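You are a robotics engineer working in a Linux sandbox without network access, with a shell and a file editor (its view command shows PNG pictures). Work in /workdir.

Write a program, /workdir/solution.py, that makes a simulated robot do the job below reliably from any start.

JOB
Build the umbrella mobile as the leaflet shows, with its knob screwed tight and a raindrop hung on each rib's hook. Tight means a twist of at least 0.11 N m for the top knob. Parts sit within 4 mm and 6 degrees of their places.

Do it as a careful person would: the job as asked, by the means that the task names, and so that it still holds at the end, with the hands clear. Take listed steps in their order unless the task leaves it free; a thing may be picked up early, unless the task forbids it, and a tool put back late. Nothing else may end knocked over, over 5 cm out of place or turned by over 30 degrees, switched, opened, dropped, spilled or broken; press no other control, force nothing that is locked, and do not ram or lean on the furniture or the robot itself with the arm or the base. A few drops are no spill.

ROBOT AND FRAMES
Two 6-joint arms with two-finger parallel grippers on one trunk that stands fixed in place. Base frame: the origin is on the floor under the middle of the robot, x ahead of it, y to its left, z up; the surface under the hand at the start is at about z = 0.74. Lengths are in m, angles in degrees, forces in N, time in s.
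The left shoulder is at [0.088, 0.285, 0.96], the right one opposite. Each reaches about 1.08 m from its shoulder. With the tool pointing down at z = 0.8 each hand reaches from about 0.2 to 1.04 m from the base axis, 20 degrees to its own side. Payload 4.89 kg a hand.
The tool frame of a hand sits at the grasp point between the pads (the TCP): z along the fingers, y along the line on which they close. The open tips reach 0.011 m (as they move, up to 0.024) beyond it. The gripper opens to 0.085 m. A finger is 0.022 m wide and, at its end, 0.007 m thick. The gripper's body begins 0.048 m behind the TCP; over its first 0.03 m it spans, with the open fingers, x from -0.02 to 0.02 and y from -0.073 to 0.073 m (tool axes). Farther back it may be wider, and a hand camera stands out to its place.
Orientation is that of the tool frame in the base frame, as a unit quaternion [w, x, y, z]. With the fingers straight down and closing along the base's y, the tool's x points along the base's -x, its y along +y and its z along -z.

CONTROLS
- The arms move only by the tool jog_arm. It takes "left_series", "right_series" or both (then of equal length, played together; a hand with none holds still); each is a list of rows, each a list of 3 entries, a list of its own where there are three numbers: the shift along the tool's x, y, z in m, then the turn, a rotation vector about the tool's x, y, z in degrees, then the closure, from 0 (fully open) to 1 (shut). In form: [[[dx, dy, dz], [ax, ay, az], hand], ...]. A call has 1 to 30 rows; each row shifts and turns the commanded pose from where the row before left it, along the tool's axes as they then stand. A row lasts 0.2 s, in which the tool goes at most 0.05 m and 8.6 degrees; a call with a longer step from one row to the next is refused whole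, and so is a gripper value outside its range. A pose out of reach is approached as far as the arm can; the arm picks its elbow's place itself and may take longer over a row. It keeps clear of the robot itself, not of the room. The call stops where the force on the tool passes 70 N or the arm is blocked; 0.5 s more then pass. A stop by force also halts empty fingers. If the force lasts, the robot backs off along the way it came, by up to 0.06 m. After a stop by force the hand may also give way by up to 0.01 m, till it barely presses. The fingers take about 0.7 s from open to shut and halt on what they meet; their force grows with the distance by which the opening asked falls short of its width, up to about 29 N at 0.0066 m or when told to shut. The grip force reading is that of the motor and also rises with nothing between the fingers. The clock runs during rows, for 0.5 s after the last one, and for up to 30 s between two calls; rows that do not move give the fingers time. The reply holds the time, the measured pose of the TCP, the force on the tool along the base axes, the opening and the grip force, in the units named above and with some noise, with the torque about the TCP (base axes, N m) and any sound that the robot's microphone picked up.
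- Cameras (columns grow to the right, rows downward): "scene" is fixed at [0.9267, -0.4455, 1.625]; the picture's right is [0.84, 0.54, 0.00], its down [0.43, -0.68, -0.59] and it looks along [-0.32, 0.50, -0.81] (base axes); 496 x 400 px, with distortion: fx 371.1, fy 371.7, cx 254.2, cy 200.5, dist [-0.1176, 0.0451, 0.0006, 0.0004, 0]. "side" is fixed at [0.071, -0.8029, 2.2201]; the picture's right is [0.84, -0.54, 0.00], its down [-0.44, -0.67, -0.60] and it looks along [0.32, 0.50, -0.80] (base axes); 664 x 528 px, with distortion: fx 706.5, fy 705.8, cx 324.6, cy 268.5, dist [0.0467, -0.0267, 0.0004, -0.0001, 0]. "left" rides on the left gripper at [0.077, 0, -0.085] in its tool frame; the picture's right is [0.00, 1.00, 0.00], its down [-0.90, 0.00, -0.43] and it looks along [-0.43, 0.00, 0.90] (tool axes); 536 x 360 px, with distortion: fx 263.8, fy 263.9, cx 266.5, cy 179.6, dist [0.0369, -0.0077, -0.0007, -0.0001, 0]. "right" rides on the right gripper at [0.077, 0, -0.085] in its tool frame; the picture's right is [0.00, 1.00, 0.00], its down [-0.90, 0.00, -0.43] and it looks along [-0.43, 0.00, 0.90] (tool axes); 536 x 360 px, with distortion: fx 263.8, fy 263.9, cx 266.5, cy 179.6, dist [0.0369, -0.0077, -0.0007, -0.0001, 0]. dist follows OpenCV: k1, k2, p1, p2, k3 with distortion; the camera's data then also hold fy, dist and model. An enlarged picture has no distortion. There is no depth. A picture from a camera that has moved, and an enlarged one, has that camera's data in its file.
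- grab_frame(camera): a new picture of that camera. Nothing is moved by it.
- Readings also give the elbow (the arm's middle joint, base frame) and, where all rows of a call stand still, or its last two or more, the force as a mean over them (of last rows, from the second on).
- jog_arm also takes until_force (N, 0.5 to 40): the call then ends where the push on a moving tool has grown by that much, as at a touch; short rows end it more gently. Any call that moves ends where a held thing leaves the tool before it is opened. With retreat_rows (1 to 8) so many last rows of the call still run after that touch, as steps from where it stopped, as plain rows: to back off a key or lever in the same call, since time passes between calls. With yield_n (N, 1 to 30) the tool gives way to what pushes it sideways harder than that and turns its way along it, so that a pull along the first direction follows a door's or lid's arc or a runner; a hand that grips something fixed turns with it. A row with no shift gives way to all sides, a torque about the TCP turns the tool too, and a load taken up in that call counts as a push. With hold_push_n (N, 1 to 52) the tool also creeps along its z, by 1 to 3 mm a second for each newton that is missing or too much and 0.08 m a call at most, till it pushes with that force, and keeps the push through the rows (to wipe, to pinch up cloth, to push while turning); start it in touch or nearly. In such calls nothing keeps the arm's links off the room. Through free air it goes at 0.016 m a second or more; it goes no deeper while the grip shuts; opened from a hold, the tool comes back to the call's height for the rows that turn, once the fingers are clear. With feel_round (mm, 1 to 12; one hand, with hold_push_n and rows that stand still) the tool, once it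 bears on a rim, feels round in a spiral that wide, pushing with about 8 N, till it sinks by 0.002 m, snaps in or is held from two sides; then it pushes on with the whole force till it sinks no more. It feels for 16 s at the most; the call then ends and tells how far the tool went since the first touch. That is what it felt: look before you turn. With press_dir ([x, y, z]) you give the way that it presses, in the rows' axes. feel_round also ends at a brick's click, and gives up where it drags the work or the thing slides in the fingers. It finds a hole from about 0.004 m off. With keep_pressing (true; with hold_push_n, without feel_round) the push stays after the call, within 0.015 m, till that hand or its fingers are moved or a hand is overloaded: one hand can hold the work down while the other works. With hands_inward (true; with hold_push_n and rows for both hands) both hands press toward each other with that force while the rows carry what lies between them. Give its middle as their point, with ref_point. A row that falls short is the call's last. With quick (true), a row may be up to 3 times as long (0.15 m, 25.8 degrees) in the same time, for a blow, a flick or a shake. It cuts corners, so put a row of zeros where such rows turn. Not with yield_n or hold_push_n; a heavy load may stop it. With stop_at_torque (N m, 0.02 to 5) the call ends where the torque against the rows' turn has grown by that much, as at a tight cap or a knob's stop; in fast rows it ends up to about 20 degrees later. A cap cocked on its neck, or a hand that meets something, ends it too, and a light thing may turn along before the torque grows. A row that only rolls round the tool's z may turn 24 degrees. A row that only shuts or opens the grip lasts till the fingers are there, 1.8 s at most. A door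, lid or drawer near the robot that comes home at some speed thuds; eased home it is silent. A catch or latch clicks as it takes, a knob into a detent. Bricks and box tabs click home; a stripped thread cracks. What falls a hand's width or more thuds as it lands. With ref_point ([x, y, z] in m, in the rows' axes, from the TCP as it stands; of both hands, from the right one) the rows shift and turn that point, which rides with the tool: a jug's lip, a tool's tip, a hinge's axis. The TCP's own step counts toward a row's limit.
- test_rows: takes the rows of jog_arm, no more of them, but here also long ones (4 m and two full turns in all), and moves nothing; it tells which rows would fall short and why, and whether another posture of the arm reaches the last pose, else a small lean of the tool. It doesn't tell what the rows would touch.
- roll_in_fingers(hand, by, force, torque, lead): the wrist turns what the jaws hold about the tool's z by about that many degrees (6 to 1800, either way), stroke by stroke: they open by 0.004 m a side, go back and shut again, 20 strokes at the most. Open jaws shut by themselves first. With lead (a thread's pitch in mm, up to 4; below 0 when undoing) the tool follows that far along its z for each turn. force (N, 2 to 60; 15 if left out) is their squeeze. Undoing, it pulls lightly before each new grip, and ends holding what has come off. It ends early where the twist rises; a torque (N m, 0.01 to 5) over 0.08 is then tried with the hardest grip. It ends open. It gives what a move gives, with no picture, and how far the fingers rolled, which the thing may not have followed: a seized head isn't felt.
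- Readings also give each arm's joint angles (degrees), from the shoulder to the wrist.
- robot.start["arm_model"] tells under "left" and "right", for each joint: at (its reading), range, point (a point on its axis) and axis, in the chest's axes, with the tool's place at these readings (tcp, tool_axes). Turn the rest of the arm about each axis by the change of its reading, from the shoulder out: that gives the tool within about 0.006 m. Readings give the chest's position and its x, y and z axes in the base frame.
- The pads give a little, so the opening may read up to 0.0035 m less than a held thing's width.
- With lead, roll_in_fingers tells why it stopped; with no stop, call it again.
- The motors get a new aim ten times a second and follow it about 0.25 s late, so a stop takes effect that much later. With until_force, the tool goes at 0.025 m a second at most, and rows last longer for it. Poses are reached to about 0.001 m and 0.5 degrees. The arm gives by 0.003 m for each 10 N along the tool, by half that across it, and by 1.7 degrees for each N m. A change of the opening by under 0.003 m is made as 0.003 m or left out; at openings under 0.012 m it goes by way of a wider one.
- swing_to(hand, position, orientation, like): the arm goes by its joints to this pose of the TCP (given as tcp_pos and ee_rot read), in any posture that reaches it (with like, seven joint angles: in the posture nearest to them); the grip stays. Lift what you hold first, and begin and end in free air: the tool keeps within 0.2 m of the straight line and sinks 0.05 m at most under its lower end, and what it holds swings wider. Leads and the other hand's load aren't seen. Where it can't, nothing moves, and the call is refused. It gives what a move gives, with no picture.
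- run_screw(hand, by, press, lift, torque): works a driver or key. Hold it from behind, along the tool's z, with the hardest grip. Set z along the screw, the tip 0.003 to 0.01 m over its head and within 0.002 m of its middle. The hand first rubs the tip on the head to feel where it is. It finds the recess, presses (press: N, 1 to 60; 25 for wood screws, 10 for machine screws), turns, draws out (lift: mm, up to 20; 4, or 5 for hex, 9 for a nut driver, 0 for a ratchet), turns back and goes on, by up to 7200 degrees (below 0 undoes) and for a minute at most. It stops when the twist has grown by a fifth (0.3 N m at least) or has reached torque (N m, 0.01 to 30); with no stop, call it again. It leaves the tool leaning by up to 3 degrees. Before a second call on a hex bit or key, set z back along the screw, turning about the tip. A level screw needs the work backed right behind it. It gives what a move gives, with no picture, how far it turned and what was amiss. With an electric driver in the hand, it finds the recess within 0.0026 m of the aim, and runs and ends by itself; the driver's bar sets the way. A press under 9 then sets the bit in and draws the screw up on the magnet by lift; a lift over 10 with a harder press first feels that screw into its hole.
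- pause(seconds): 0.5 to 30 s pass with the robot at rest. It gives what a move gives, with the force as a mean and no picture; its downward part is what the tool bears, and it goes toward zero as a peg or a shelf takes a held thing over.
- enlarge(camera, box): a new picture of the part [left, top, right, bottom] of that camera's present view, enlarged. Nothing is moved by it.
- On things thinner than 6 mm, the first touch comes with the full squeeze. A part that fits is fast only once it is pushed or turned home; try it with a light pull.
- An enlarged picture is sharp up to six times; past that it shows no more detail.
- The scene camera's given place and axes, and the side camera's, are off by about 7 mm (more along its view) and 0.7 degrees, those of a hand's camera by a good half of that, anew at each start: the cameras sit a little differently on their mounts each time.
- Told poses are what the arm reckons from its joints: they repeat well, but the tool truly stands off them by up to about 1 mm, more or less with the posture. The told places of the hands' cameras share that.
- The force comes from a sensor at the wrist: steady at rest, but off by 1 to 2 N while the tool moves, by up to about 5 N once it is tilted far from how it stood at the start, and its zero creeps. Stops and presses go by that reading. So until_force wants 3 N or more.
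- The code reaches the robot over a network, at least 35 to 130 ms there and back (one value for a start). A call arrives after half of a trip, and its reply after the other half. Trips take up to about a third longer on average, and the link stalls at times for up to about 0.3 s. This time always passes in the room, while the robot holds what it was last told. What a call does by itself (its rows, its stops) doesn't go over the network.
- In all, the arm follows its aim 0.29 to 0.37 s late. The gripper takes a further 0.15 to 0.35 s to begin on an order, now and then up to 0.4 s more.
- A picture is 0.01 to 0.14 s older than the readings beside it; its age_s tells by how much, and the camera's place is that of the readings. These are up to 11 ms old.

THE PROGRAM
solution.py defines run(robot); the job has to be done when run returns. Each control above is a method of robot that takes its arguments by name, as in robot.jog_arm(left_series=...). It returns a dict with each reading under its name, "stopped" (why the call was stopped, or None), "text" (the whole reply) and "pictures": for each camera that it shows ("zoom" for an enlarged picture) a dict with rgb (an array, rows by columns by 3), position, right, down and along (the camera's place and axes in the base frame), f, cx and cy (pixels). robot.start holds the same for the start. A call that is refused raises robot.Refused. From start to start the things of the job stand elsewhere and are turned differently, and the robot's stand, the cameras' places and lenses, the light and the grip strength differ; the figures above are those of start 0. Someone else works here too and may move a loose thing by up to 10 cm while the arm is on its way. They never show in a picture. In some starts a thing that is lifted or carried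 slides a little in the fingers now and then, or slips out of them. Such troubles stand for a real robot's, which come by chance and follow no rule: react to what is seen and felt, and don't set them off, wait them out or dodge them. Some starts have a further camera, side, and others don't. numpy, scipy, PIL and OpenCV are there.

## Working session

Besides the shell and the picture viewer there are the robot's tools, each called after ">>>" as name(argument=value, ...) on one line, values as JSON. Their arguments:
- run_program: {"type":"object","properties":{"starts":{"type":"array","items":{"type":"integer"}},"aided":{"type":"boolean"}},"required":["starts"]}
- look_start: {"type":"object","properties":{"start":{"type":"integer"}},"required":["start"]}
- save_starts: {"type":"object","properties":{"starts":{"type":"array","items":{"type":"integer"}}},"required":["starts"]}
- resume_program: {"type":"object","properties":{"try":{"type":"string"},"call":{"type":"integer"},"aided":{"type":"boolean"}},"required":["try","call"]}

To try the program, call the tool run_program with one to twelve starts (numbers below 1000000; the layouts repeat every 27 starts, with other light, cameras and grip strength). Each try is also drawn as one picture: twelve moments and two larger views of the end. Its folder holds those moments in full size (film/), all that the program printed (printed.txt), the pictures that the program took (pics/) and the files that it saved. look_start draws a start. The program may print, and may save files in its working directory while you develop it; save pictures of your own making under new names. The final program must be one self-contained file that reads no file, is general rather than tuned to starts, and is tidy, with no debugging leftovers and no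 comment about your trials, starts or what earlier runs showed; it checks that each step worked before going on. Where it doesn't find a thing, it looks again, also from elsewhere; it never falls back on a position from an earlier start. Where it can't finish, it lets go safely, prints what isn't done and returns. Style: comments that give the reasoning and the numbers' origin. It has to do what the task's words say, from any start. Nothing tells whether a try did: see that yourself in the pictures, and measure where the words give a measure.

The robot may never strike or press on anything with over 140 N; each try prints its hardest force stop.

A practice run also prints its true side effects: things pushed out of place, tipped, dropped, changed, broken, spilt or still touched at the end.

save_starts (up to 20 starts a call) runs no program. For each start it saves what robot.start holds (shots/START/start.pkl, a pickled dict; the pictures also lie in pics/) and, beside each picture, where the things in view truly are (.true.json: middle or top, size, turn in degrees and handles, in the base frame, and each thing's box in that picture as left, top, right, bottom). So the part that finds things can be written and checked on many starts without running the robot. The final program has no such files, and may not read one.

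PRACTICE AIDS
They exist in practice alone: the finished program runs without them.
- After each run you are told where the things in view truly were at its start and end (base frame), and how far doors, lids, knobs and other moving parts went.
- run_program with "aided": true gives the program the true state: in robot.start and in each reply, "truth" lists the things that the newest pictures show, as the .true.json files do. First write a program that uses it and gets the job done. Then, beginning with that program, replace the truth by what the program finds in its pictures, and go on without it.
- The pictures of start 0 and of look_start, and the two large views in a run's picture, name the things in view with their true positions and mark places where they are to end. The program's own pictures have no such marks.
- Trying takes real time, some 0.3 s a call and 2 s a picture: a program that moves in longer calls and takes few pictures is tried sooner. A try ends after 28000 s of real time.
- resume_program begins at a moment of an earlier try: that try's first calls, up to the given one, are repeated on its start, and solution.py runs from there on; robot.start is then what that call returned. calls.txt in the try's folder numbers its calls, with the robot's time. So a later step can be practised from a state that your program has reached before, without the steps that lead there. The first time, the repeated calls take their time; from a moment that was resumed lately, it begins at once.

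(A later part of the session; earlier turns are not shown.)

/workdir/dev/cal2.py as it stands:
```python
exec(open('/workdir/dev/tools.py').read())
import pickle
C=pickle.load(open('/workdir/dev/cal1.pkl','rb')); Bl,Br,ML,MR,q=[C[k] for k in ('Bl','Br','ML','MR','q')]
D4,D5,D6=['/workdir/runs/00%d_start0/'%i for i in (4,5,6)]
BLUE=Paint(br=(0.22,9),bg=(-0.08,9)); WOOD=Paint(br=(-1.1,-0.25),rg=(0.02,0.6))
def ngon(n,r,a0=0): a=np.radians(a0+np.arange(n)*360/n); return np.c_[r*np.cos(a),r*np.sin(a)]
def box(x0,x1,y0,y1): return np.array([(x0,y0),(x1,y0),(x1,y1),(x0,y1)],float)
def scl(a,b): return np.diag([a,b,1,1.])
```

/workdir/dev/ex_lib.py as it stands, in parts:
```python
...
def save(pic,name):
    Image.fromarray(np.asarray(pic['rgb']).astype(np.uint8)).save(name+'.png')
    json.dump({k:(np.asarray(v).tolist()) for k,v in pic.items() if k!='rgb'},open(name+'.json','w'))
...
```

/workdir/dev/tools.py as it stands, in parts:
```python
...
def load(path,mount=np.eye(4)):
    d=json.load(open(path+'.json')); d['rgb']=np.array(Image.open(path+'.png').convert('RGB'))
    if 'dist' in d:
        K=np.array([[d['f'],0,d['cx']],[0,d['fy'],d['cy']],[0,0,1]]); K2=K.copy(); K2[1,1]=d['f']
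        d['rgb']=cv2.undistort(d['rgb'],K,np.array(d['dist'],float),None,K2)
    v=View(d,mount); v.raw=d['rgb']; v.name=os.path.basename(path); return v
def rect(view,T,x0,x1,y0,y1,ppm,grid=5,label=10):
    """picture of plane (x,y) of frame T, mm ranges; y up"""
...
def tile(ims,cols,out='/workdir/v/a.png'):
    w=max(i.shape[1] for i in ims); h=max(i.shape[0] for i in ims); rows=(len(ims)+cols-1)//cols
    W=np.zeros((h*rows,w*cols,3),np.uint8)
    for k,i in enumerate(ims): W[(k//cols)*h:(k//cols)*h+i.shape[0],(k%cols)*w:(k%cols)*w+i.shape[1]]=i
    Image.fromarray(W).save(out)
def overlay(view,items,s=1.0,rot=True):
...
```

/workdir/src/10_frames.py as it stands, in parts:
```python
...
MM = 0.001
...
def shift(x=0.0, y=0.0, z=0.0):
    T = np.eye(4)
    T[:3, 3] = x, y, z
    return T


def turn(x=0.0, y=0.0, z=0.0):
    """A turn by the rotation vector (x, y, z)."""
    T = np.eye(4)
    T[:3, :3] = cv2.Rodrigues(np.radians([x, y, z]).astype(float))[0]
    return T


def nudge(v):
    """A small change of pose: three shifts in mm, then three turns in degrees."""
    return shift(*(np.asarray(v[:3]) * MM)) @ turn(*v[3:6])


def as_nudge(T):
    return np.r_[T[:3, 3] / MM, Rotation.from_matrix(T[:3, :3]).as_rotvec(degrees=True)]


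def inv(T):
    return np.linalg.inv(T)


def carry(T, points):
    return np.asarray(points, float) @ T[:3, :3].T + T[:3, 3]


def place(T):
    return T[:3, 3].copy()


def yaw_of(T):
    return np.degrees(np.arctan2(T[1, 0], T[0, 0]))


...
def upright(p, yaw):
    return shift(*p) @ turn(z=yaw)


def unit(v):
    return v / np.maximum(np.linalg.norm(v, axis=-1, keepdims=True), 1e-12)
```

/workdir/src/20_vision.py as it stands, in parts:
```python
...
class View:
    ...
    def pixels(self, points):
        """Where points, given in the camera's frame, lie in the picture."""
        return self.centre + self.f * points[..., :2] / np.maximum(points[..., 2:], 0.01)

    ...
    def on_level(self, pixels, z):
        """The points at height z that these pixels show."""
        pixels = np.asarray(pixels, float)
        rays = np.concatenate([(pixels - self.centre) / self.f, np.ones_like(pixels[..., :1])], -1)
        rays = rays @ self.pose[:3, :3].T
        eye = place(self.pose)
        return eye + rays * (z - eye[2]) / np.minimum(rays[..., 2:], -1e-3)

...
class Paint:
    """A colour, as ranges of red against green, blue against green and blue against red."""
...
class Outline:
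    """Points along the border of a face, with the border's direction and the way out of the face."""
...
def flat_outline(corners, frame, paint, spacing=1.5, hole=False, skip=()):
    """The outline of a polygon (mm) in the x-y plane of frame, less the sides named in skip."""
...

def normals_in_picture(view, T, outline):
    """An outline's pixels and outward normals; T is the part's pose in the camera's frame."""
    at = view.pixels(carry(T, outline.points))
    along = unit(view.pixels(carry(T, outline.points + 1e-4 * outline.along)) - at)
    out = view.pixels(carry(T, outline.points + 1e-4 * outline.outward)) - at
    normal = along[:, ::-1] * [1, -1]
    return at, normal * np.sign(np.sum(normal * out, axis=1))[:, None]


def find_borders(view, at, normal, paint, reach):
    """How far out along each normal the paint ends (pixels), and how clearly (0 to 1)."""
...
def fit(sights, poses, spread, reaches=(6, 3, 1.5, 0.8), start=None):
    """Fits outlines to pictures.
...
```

View /workdir/v/a.png

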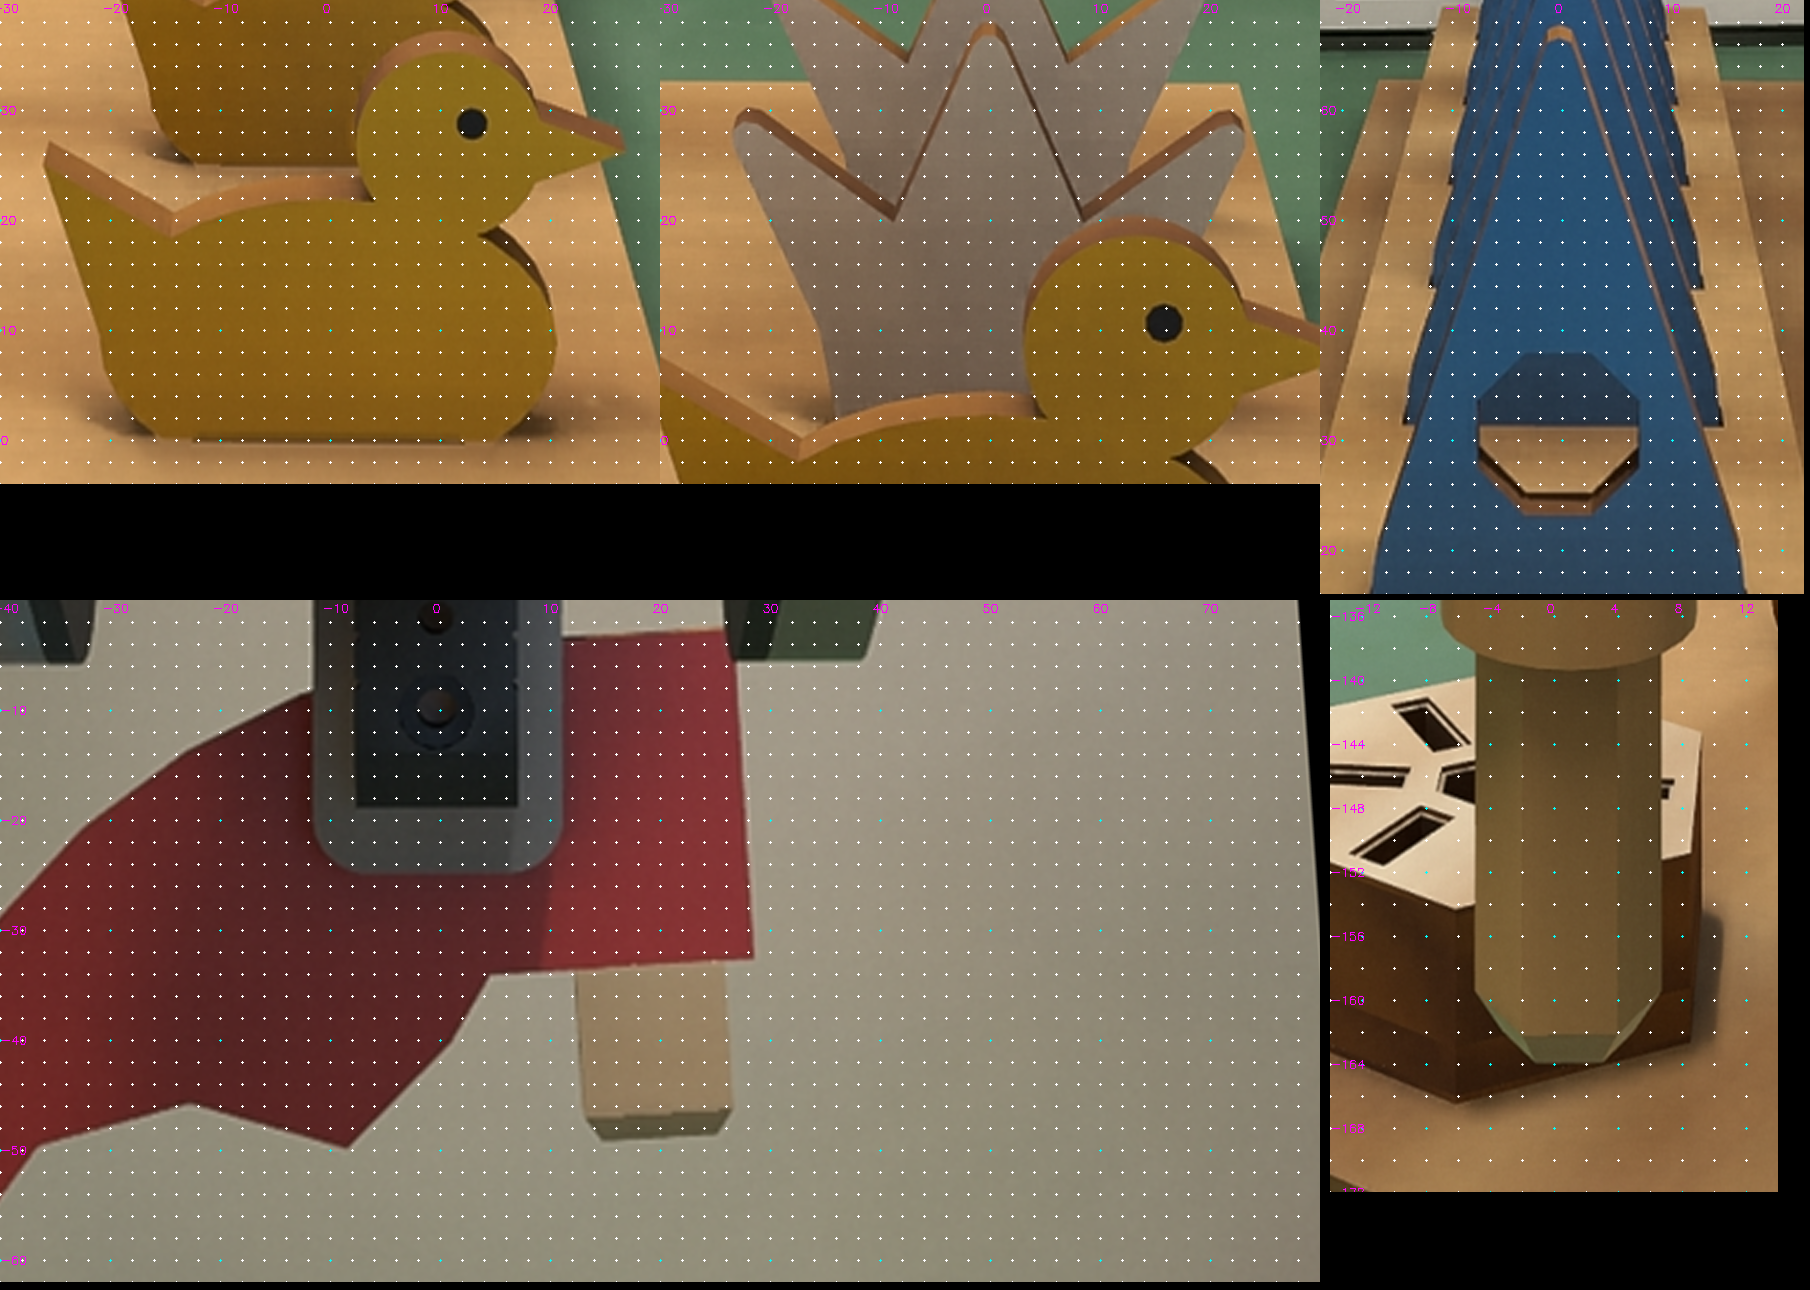

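```bash
cd /workdir; cat > dev/t.py <<'EOF'
exec(open('/workdir/dev/cal2.py').read())
F=turn(x=90); S=shift(0.55,0,1.05)
dz=shift(*(place(Br)-place(Bl)))
# hub
HUBP=Paint(br=(-0.55,0.1),rg=(-0.08,0.3))
H=flat_outline(ngon(6,56/np.sqrt(3),30),np.eye(4),HUBP,spacing=1)
VV=[load(D5+'Rh%d'%i,MR) for i in range(5)]+[load(D4+'t1',MR),load(D4+'t5',MR)]
H0=upright([0.541,-0.246,0.784],-54)
x,sh=fit([(v,H) for v in VV],lambda x:[inv(v.pose)@H0@nudge([*x[:3],0,0,x[3]])@scl(1+x[4]/56,1+x[4]/56) for v in VV],[3,3,3,3,3],reaches=(3,2,1,1)); print('hub',x,sh)
H0=H0@nudge([*x[:3],0,0,x[3]])
v=VV[1]; y,sh=fit([(v,H)],lambda x:[inv(v.pose)@H0@nudge([*x[:3],0,0,x[3]])],[1,1,1,1],reaches=(2,1,1)); print(y,sh)
h=rect(v,H0@nudge([*y[:3],0,0,y[3]]),-32,32,-14,14,16,grid=2,label=4)
T=S@shift(y=-.002)@shift(-0.0286,0,-0.03255)@turn(y=3.9)@F
d=rect(load(D6+'rib_side',MR),T,-4,112,-30,34,16,grid=2)
W=np.zeros((1030+450,1860,3),np.uint8); W[:d.shape[0],:d.shape[1]]=d; W[1030:1030+h.shape[0],:h.shape[1]]=h
Image.fromarray(W).save('v/a.png')
EOF
python3 dev/t.py
```

```text
hub [-0.575  0.589  1.041 -0.415  0.115] [1.    0.99  1.    0.391 1.    1.    0.172]
[ 0.236  0.134  0.898 -0.025] [1.]
```

View /workdir/v/a.png

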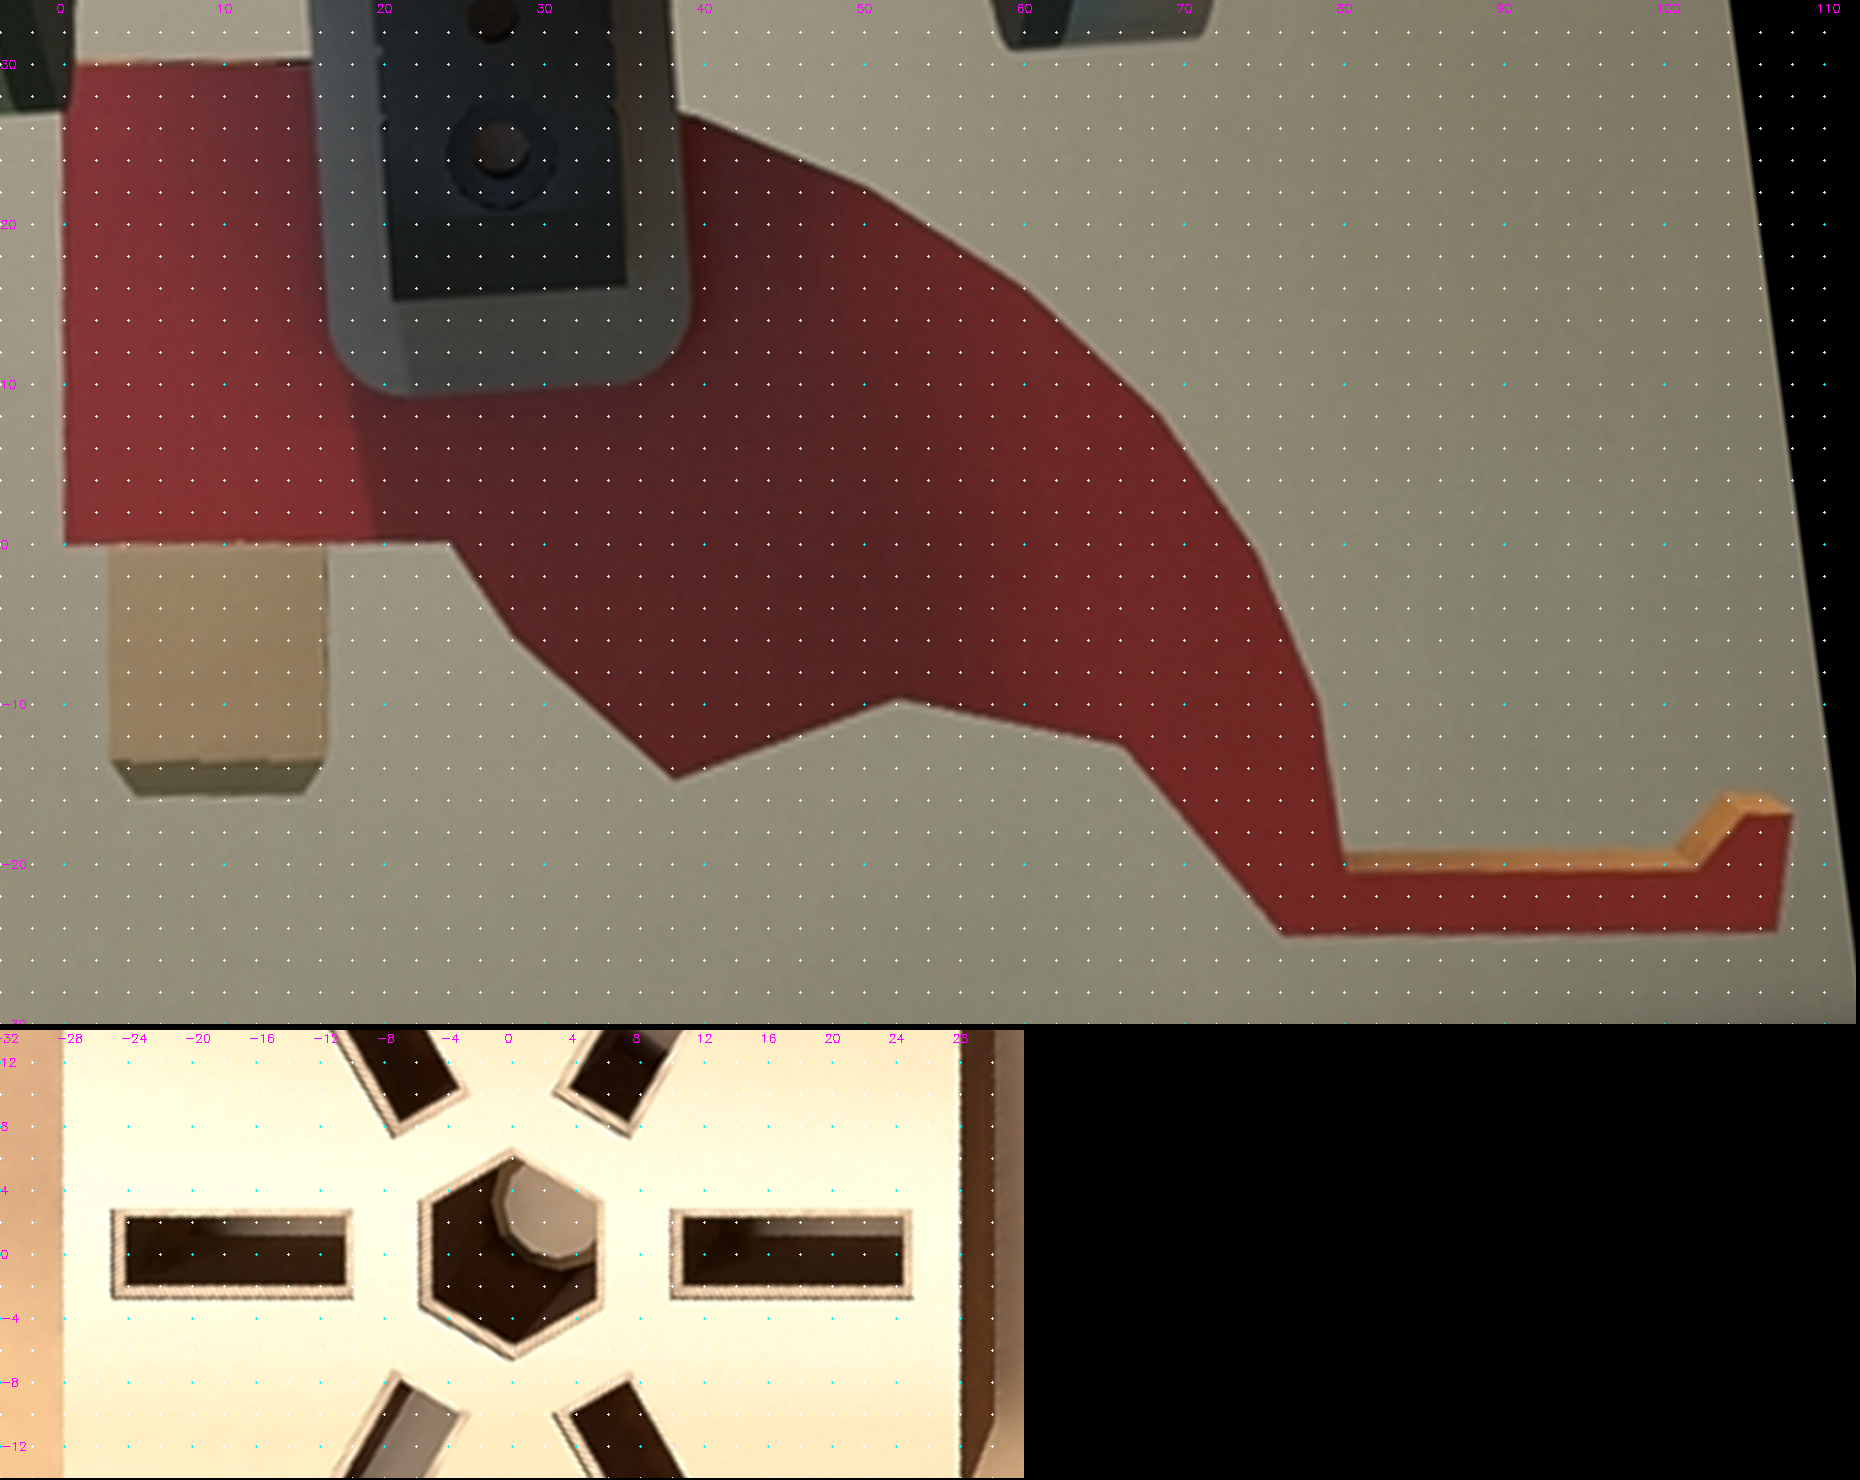

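```bash
cd /workdir; cat > dev/t.py <<'EOF'
exec(open('/workdir/dev/cal2.py').read())
F=turn(x=90)
dz=shift(*(place(Br)-place(Bl)))
M=dz@upright([0.653,-0.149,0.748],-90)@F
a=rect(load(D4+'t8',MR),M,-12,12,135,207,11,grid=2)
b=rect(load(D4+'t7',MR),M,-20,20,5,207,4,grid=5)
TR=dz@upright([0.541,-0.246,0.76],-54)
c=rect(load(D5+'Rt1',MR),TR,-50,170,-50,165,3.7,grid=5,label=20)
RK=upright([0.634,0.234,0.748],-92)
d=rect(load(D5+'Lk1',ML),RK,-150,85,-30,210,3.3,grid=5,label=20)
e=rect(load(D4+'k1',ML),RK@shift(y=-.002)@F,-70,75,-20,70,6,grid=5)
W=np.zeros((820+545,2050,3),np.uint8); x=0
for im in (a,b,c,d): W[:im.shape[0],x:x+im.shape[1]]=im; x+=im.shape[1]+3
W[820:820+e.shape[0],:e.shape[1]]=e
f=rect(load(D5+'Rt2',MR),TR@shift(y=.07)@F,-40,140,-20,40,6,grid=5); W[820:820+f.shape[0],880:880+f.shape[1]]=f
Image.fromarray(W).save('v/a.png')
EOF
python3 dev/t.py
```

```text
(no output)
```

View /workdir/v/a.png

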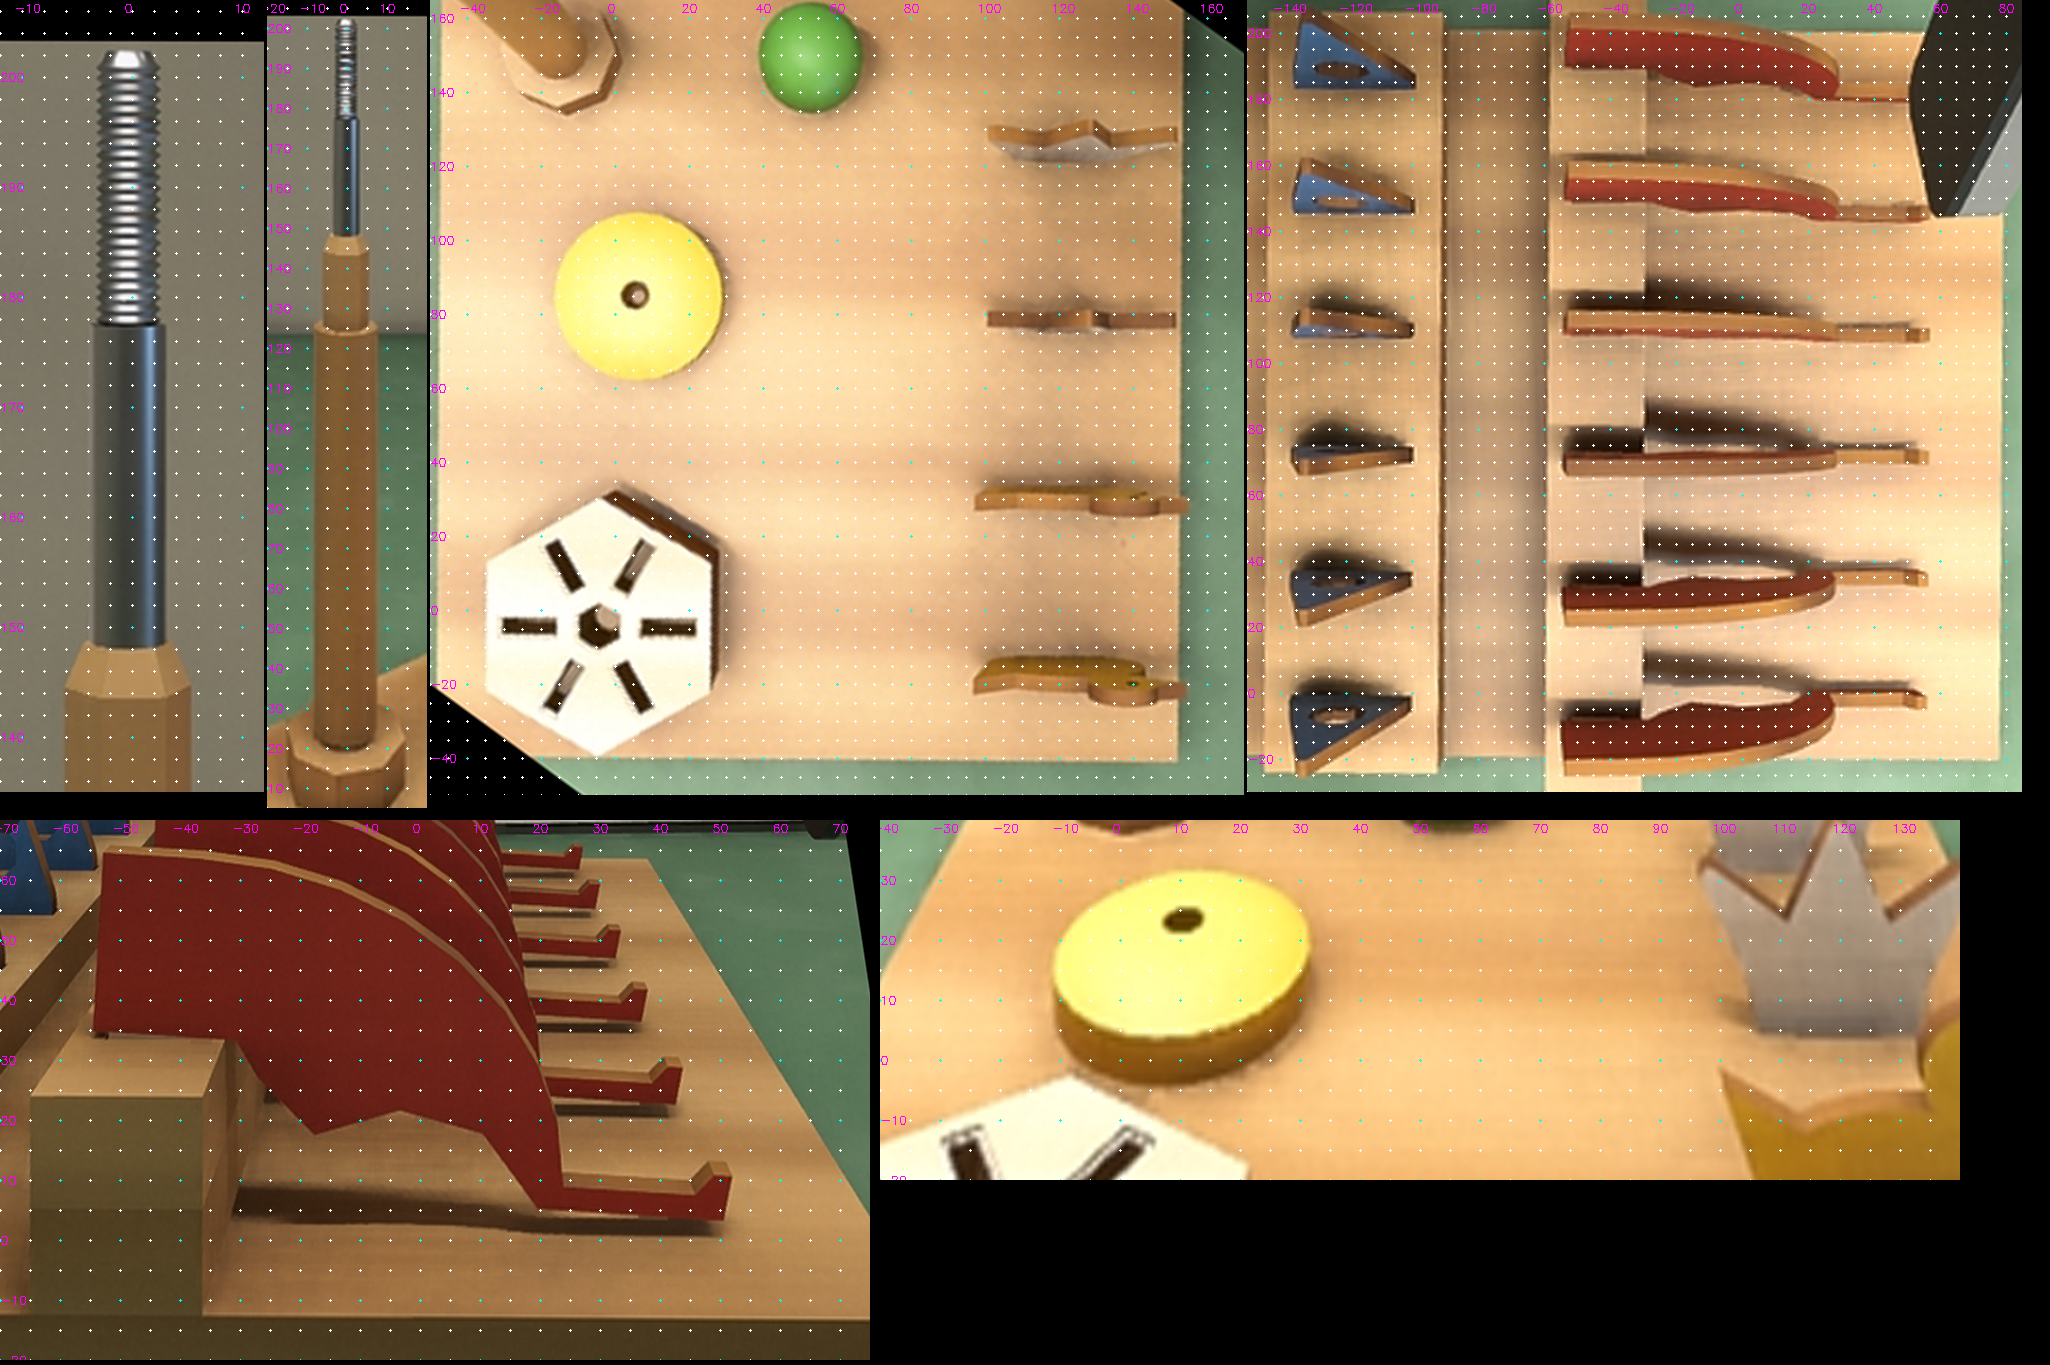

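```bash
cd /workdir; python3 - <<'EOF'
s=open('src/20_vision.py').read()
s=s.replace('''def normals_in_picture(''','''class Silhouette:
    """A convex body, given by its corners (mm). Its outline depends on where it is seen from."""

    def __init__(self, corners, paint, spacing=1.0):
        self.points, self.paint, self.spacing = np.asarray(corners, float) * MM, paint, spacing * MM

    def seen_from(self, eye):
        middle = self.points.mean(0)
        ahead = unit(middle - eye)
        across = np.linalg.svd(ahead[None])[2][1:]
        rays = self.points - eye
        flat = 1000 * (rays @ across.T) / (rays @ ahead)[:, None]
        rim = self.points[cv2.convexHull(flat.astype(np.float32), returnPoints=False)[:, 0]]
        sides = np.roll(rim, -1, axis=0) - rim
        lengths = np.linalg.norm(sides, axis=1)
        ends = np.cumsum(lengths)
        walked = np.arange(0, ends[-1], self.spacing)
        i = np.searchsorted(ends, walked)
        along = unit(sides)[i]
        points = rim[i] + along * (walked - ends[i] + lengths[i])[:, None]
        outward = unit(np.cross(along, points - eye))
        outward *= np.sign(np.sum(outward * (points - middle), axis=1))[:, None]
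        return Outline(points, along, outward, self.paint)


def normals_in_picture(''',1)
open('src/20_vision.py','w').write(s)
EOF
cat > dev/t.py <<'EOF'
exec(open('/workdir/dev/cal2.py').read())
from scipy.optimize import least_squares
dz=shift(*(place(Br)-place(Bl)))
WOOD=Paint(br=(-1.2,-0.25),rg=(0.02,0.6))
TR=dz@upright([0.541,-0.246,0.76],-54)@shift(.052,.066)
VV=[load(D5+'Rt%d'%i,MR) for i in range(5)]+[load(D4+'t0',MR)]
O=flat_outline(box(-100,100,-106,106),np.eye(4),WOOD,spacing=3)
x,sh=fit([(v,O) for v in VV],lambda x:[inv(v.pose)@TR@nudge([*x[:3],0,0,x[3]])@scl(1+x[4]/200,1+x[5]/212) for v in VV],[5,5,3,3,9,9],reaches=(8,4,2,1,1)); print('tray',x,sh)
TR=TR@nudge([*x[:3],0,0,x[3]]); print(place(TR),yaw_of(TR))
for n,p in dict(hub=[.541,-.246],mast=[.653,-.149],d0=[.6,-.352],d1=[.637,-.326],s0=[.674,-.299],s1=[.712,-.272]).items(): print(n,carry(inv(TR)@dz,[*p,.76])/MM)
def turned(prof,n=32): return np.concatenate([np.c_[ngon(n,r),np.full(n,z)] for r,z in prof])
VV+=[load(D4+'t6',MR),load(D4+'t7',MR)]
for name,paint,p0,prof in (('cap',Paint(bg=(-9,-0.6),rg=(-0.1,0.6)),[-45,19],[(22,0),(22,6.5),(14,9.7),(4,11)]),('knob',Paint(rg=(-9,-0.05),bg=(-9,-0.45)),[0,80],[(10,0),(12.5,4),(12.5,15),(10,20),(5,23)])):
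    prof=np.array(prof,float); T=TR@shift(*(np.array(p0)*MM))
    for it in range(3):
        S=Silhouette(turned(prof),paint)
        x,sh=fit([(v,S) for v in VV],lambda x:[inv(v.pose)@T@nudge([*x[:2],0,0,0,0]) for v in VV],[5,5],reaches=(5,2,1)); T=T@nudge([*x,0,0,0,0])
        obs=[]
        for v in VV:
            Tc=inv(v.pose)@T; o=S.seen_from(place(inv(Tc))); at,n=normals_in_picture(v,Tc,o); sc=v.f*MM/Tc[2,3]; off,s=find_borders(v,at,n,paint,int(max(3,2*sc))); k=s>.3
            obs.append((v,Tc,(at+off[:,None]*n)[k],n[k],sc))
        def res(p):
            r=[(p-prof.ravel())*0.3]
            for v,Tc,b,n,sc in obs:
                u=v.pixels(carry(Tc,turned(p.reshape(-1,2))*MM)); r.append(((u@n.T).max(0)-np.sum(b*n,1))/sc)
            return np.concatenate(r)
        prof=least_squares(res,prof.ravel(),loss='cauchy',f_scale=.3).x.reshape(-1,2)
    print(name,place(inv(TR)@T)/MM,sh,prof.round(1).tolist())
RK=upright([0.634,0.234,0.748],-92)@shift(-.0335,.09)
VV=[load(D5+'Lk%d'%i,ML) for i in range(5)]+[load(D4+'k0',ML)]
O=flat_outline(box(-112.5,112.5,-110,110),np.eye(4),WOOD,spacing=3)
x,sh=fit([(v,O) for v in VV],lambda x:[inv(v.pose)@RK@nudge([*x[:3],0,0,x[3]])@scl(1+x[4]/225,1+x[5]/220) for v in VV],[5,5,3,3,9,9],reaches=(8,4,2,1,1)); print('rack',x,sh)
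RK=RK@nudge([*x[:3],0,0,x[3]]); print(place(RK),yaw_of(RK))
RED=Paint(rg=(0.66,9)); DROPP=Paint(br=(0.25,9))
RIB=[(8,0),(32,0),(36,-6),(46,-15),(60,-10),(74,-13),(84,-25),(115,-25),(116,-17.5),(113,-17.5),(110,-21),(88,-21),(86.5,-10.5),(82.5,-0.7),(76.5,7.8),(68,15.7),(58,22.1),(47.5,26.5),(35,29.2),(22,30),(8,30)]
DROP=[(-7,0),(7,0),(12,3.2),(15.7,8.5),(17,14.5),(16.6,19),(1.2,66),(-1.2,66),(-16.6,19),(-17,14.5),(-15.7,8.5),(-12,3.2)]
F=shift(y=-.002)@turn(x=90)
VV=[load(D5+'Lk%d'%i,ML) for i in (0,2,3)]+[load(D4+n,ML) for n in('k1','k2','k3','k4')]
ov=[]
for nm,pts,paint,p0 in (('rib',RIB,RED,[-28,-90,34]),('drop',DROP,DROPP,[-81.5,-90,0])):
  for i in (0,1,5):
    O=flat_outline(pts,F,paint,spacing=1); T=RK@nudge([*p0,0,0,0])@shift(y=.036*i)@turn(y=3 if nm=='rib' else 0)
    x,sh=fit([(v,O) for v in VV],lambda x:[inv(v.pose)@T@nudge(x) for v in VV],[3,3,3,2,3,2],reaches=(4,2,1,1)); print(nm,i,as_nudge(inv(RK)@T@nudge(x)),sh)
    ov.append((T@nudge(x),O))
tile([overlay(VV[3],ov[:1],1.7),overlay(VV[4],ov[3:4],1.7)],2)
v=load('/workdir/runs/002_start0/pics/003_left',ML); v2=load('/workdir/runs/003_start0/pics/003_left',ML)
a,b=v.on_level([[535-83,359-265],[535-362,359-264]],0.742); print('leaflet foot',a,b)
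for u,f in (([535-69,359-58],a),([535-368,359-58],b)):
    d=v.pose[:3,:3]@[*((np.array(u)-v.centre)/v.f),1]; e=unit(b-a); t=((f-place(v.pose))@e)/(d@e); print('top',place(v.pose)+t*d)
EOF
python3 dev/t.py
```

```text
tray [ 0.619  2.012  0.159 -0.452  0.228  4.198] [0.848 0.841 0.866 0.866 0.866 0.928]
[ 0.627 -0.248  0.761] -54.45164343447486
hub [-52.082 -68.424  -0.159]
mast [-65.888  79.096  -0.159]
d0 [ 68.465 -82.048  -0.159]
d1 [ 68.822 -36.828  -0.159]
s0 [68.365  8.974 -0.159]
s1 [68.49  55.589 -0.159]
cap [-43.398  17.38    0.   ] [0.27  0.414 0.375 0.283 0.671 0.375 0.368 0.592] [[21.8, -0.1], [21.8, 7.3], [14.0, 9.7], [4.0, 11.0]]
knob [ 0.667 79.691  0.   ] [0.75  0.51  0.717 0.472 0.627 0.552 0.33  0.607] [[8.8, 3.4], [13.5, 8.2], [12.7, 14.4], [11.8, 17.5], [8.0, 23.1]]
rack [-3.162  0.622 -0.139 -0.411  5.439  0.277] [0.682 0.639 0.601 0.635 0.453 0.652]
[0.726 0.267 0.748] -92.41096847887142
rib 0 [-25.292 -90.366  35.123   0.205   3.402   0.101] [0.59  0.973 0.    0.966 0.    0.929 0.885]
rib 1 [-25.214 -54.304  34.92    0.017   3.394   0.204] [0.671 0.651 0.471 0.569 0.146 0.437 0.973]
rib 5 [-25.186  90.02   34.506  -0.423   3.128   0.193] [0.831 0.403 0.688 0.322 0.003 0.156 0.003]
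drop 0 [-78.193 -90.216   0.43    0.131  -0.012   0.151] [0.45  0.681 0.    0.    0.475 0.694 0.681]
drop 1 [-81.313 -51.333  -2.85    0.737   0.115   1.283] [0.306 0.    0.    0.    0.319 0.    0.625]
drop 5 [-79.141  90.002   2.415   0.918   0.307   3.232] [0.325 0.056 0.625 0.206 0.094 0.019 0.175]
leaflet foot [0.885 0.406 0.742] [ 0.887 -0.022  0.742]
top [1.039 0.407 1.007]
top [ 1.039 -0.021  1.006]
```

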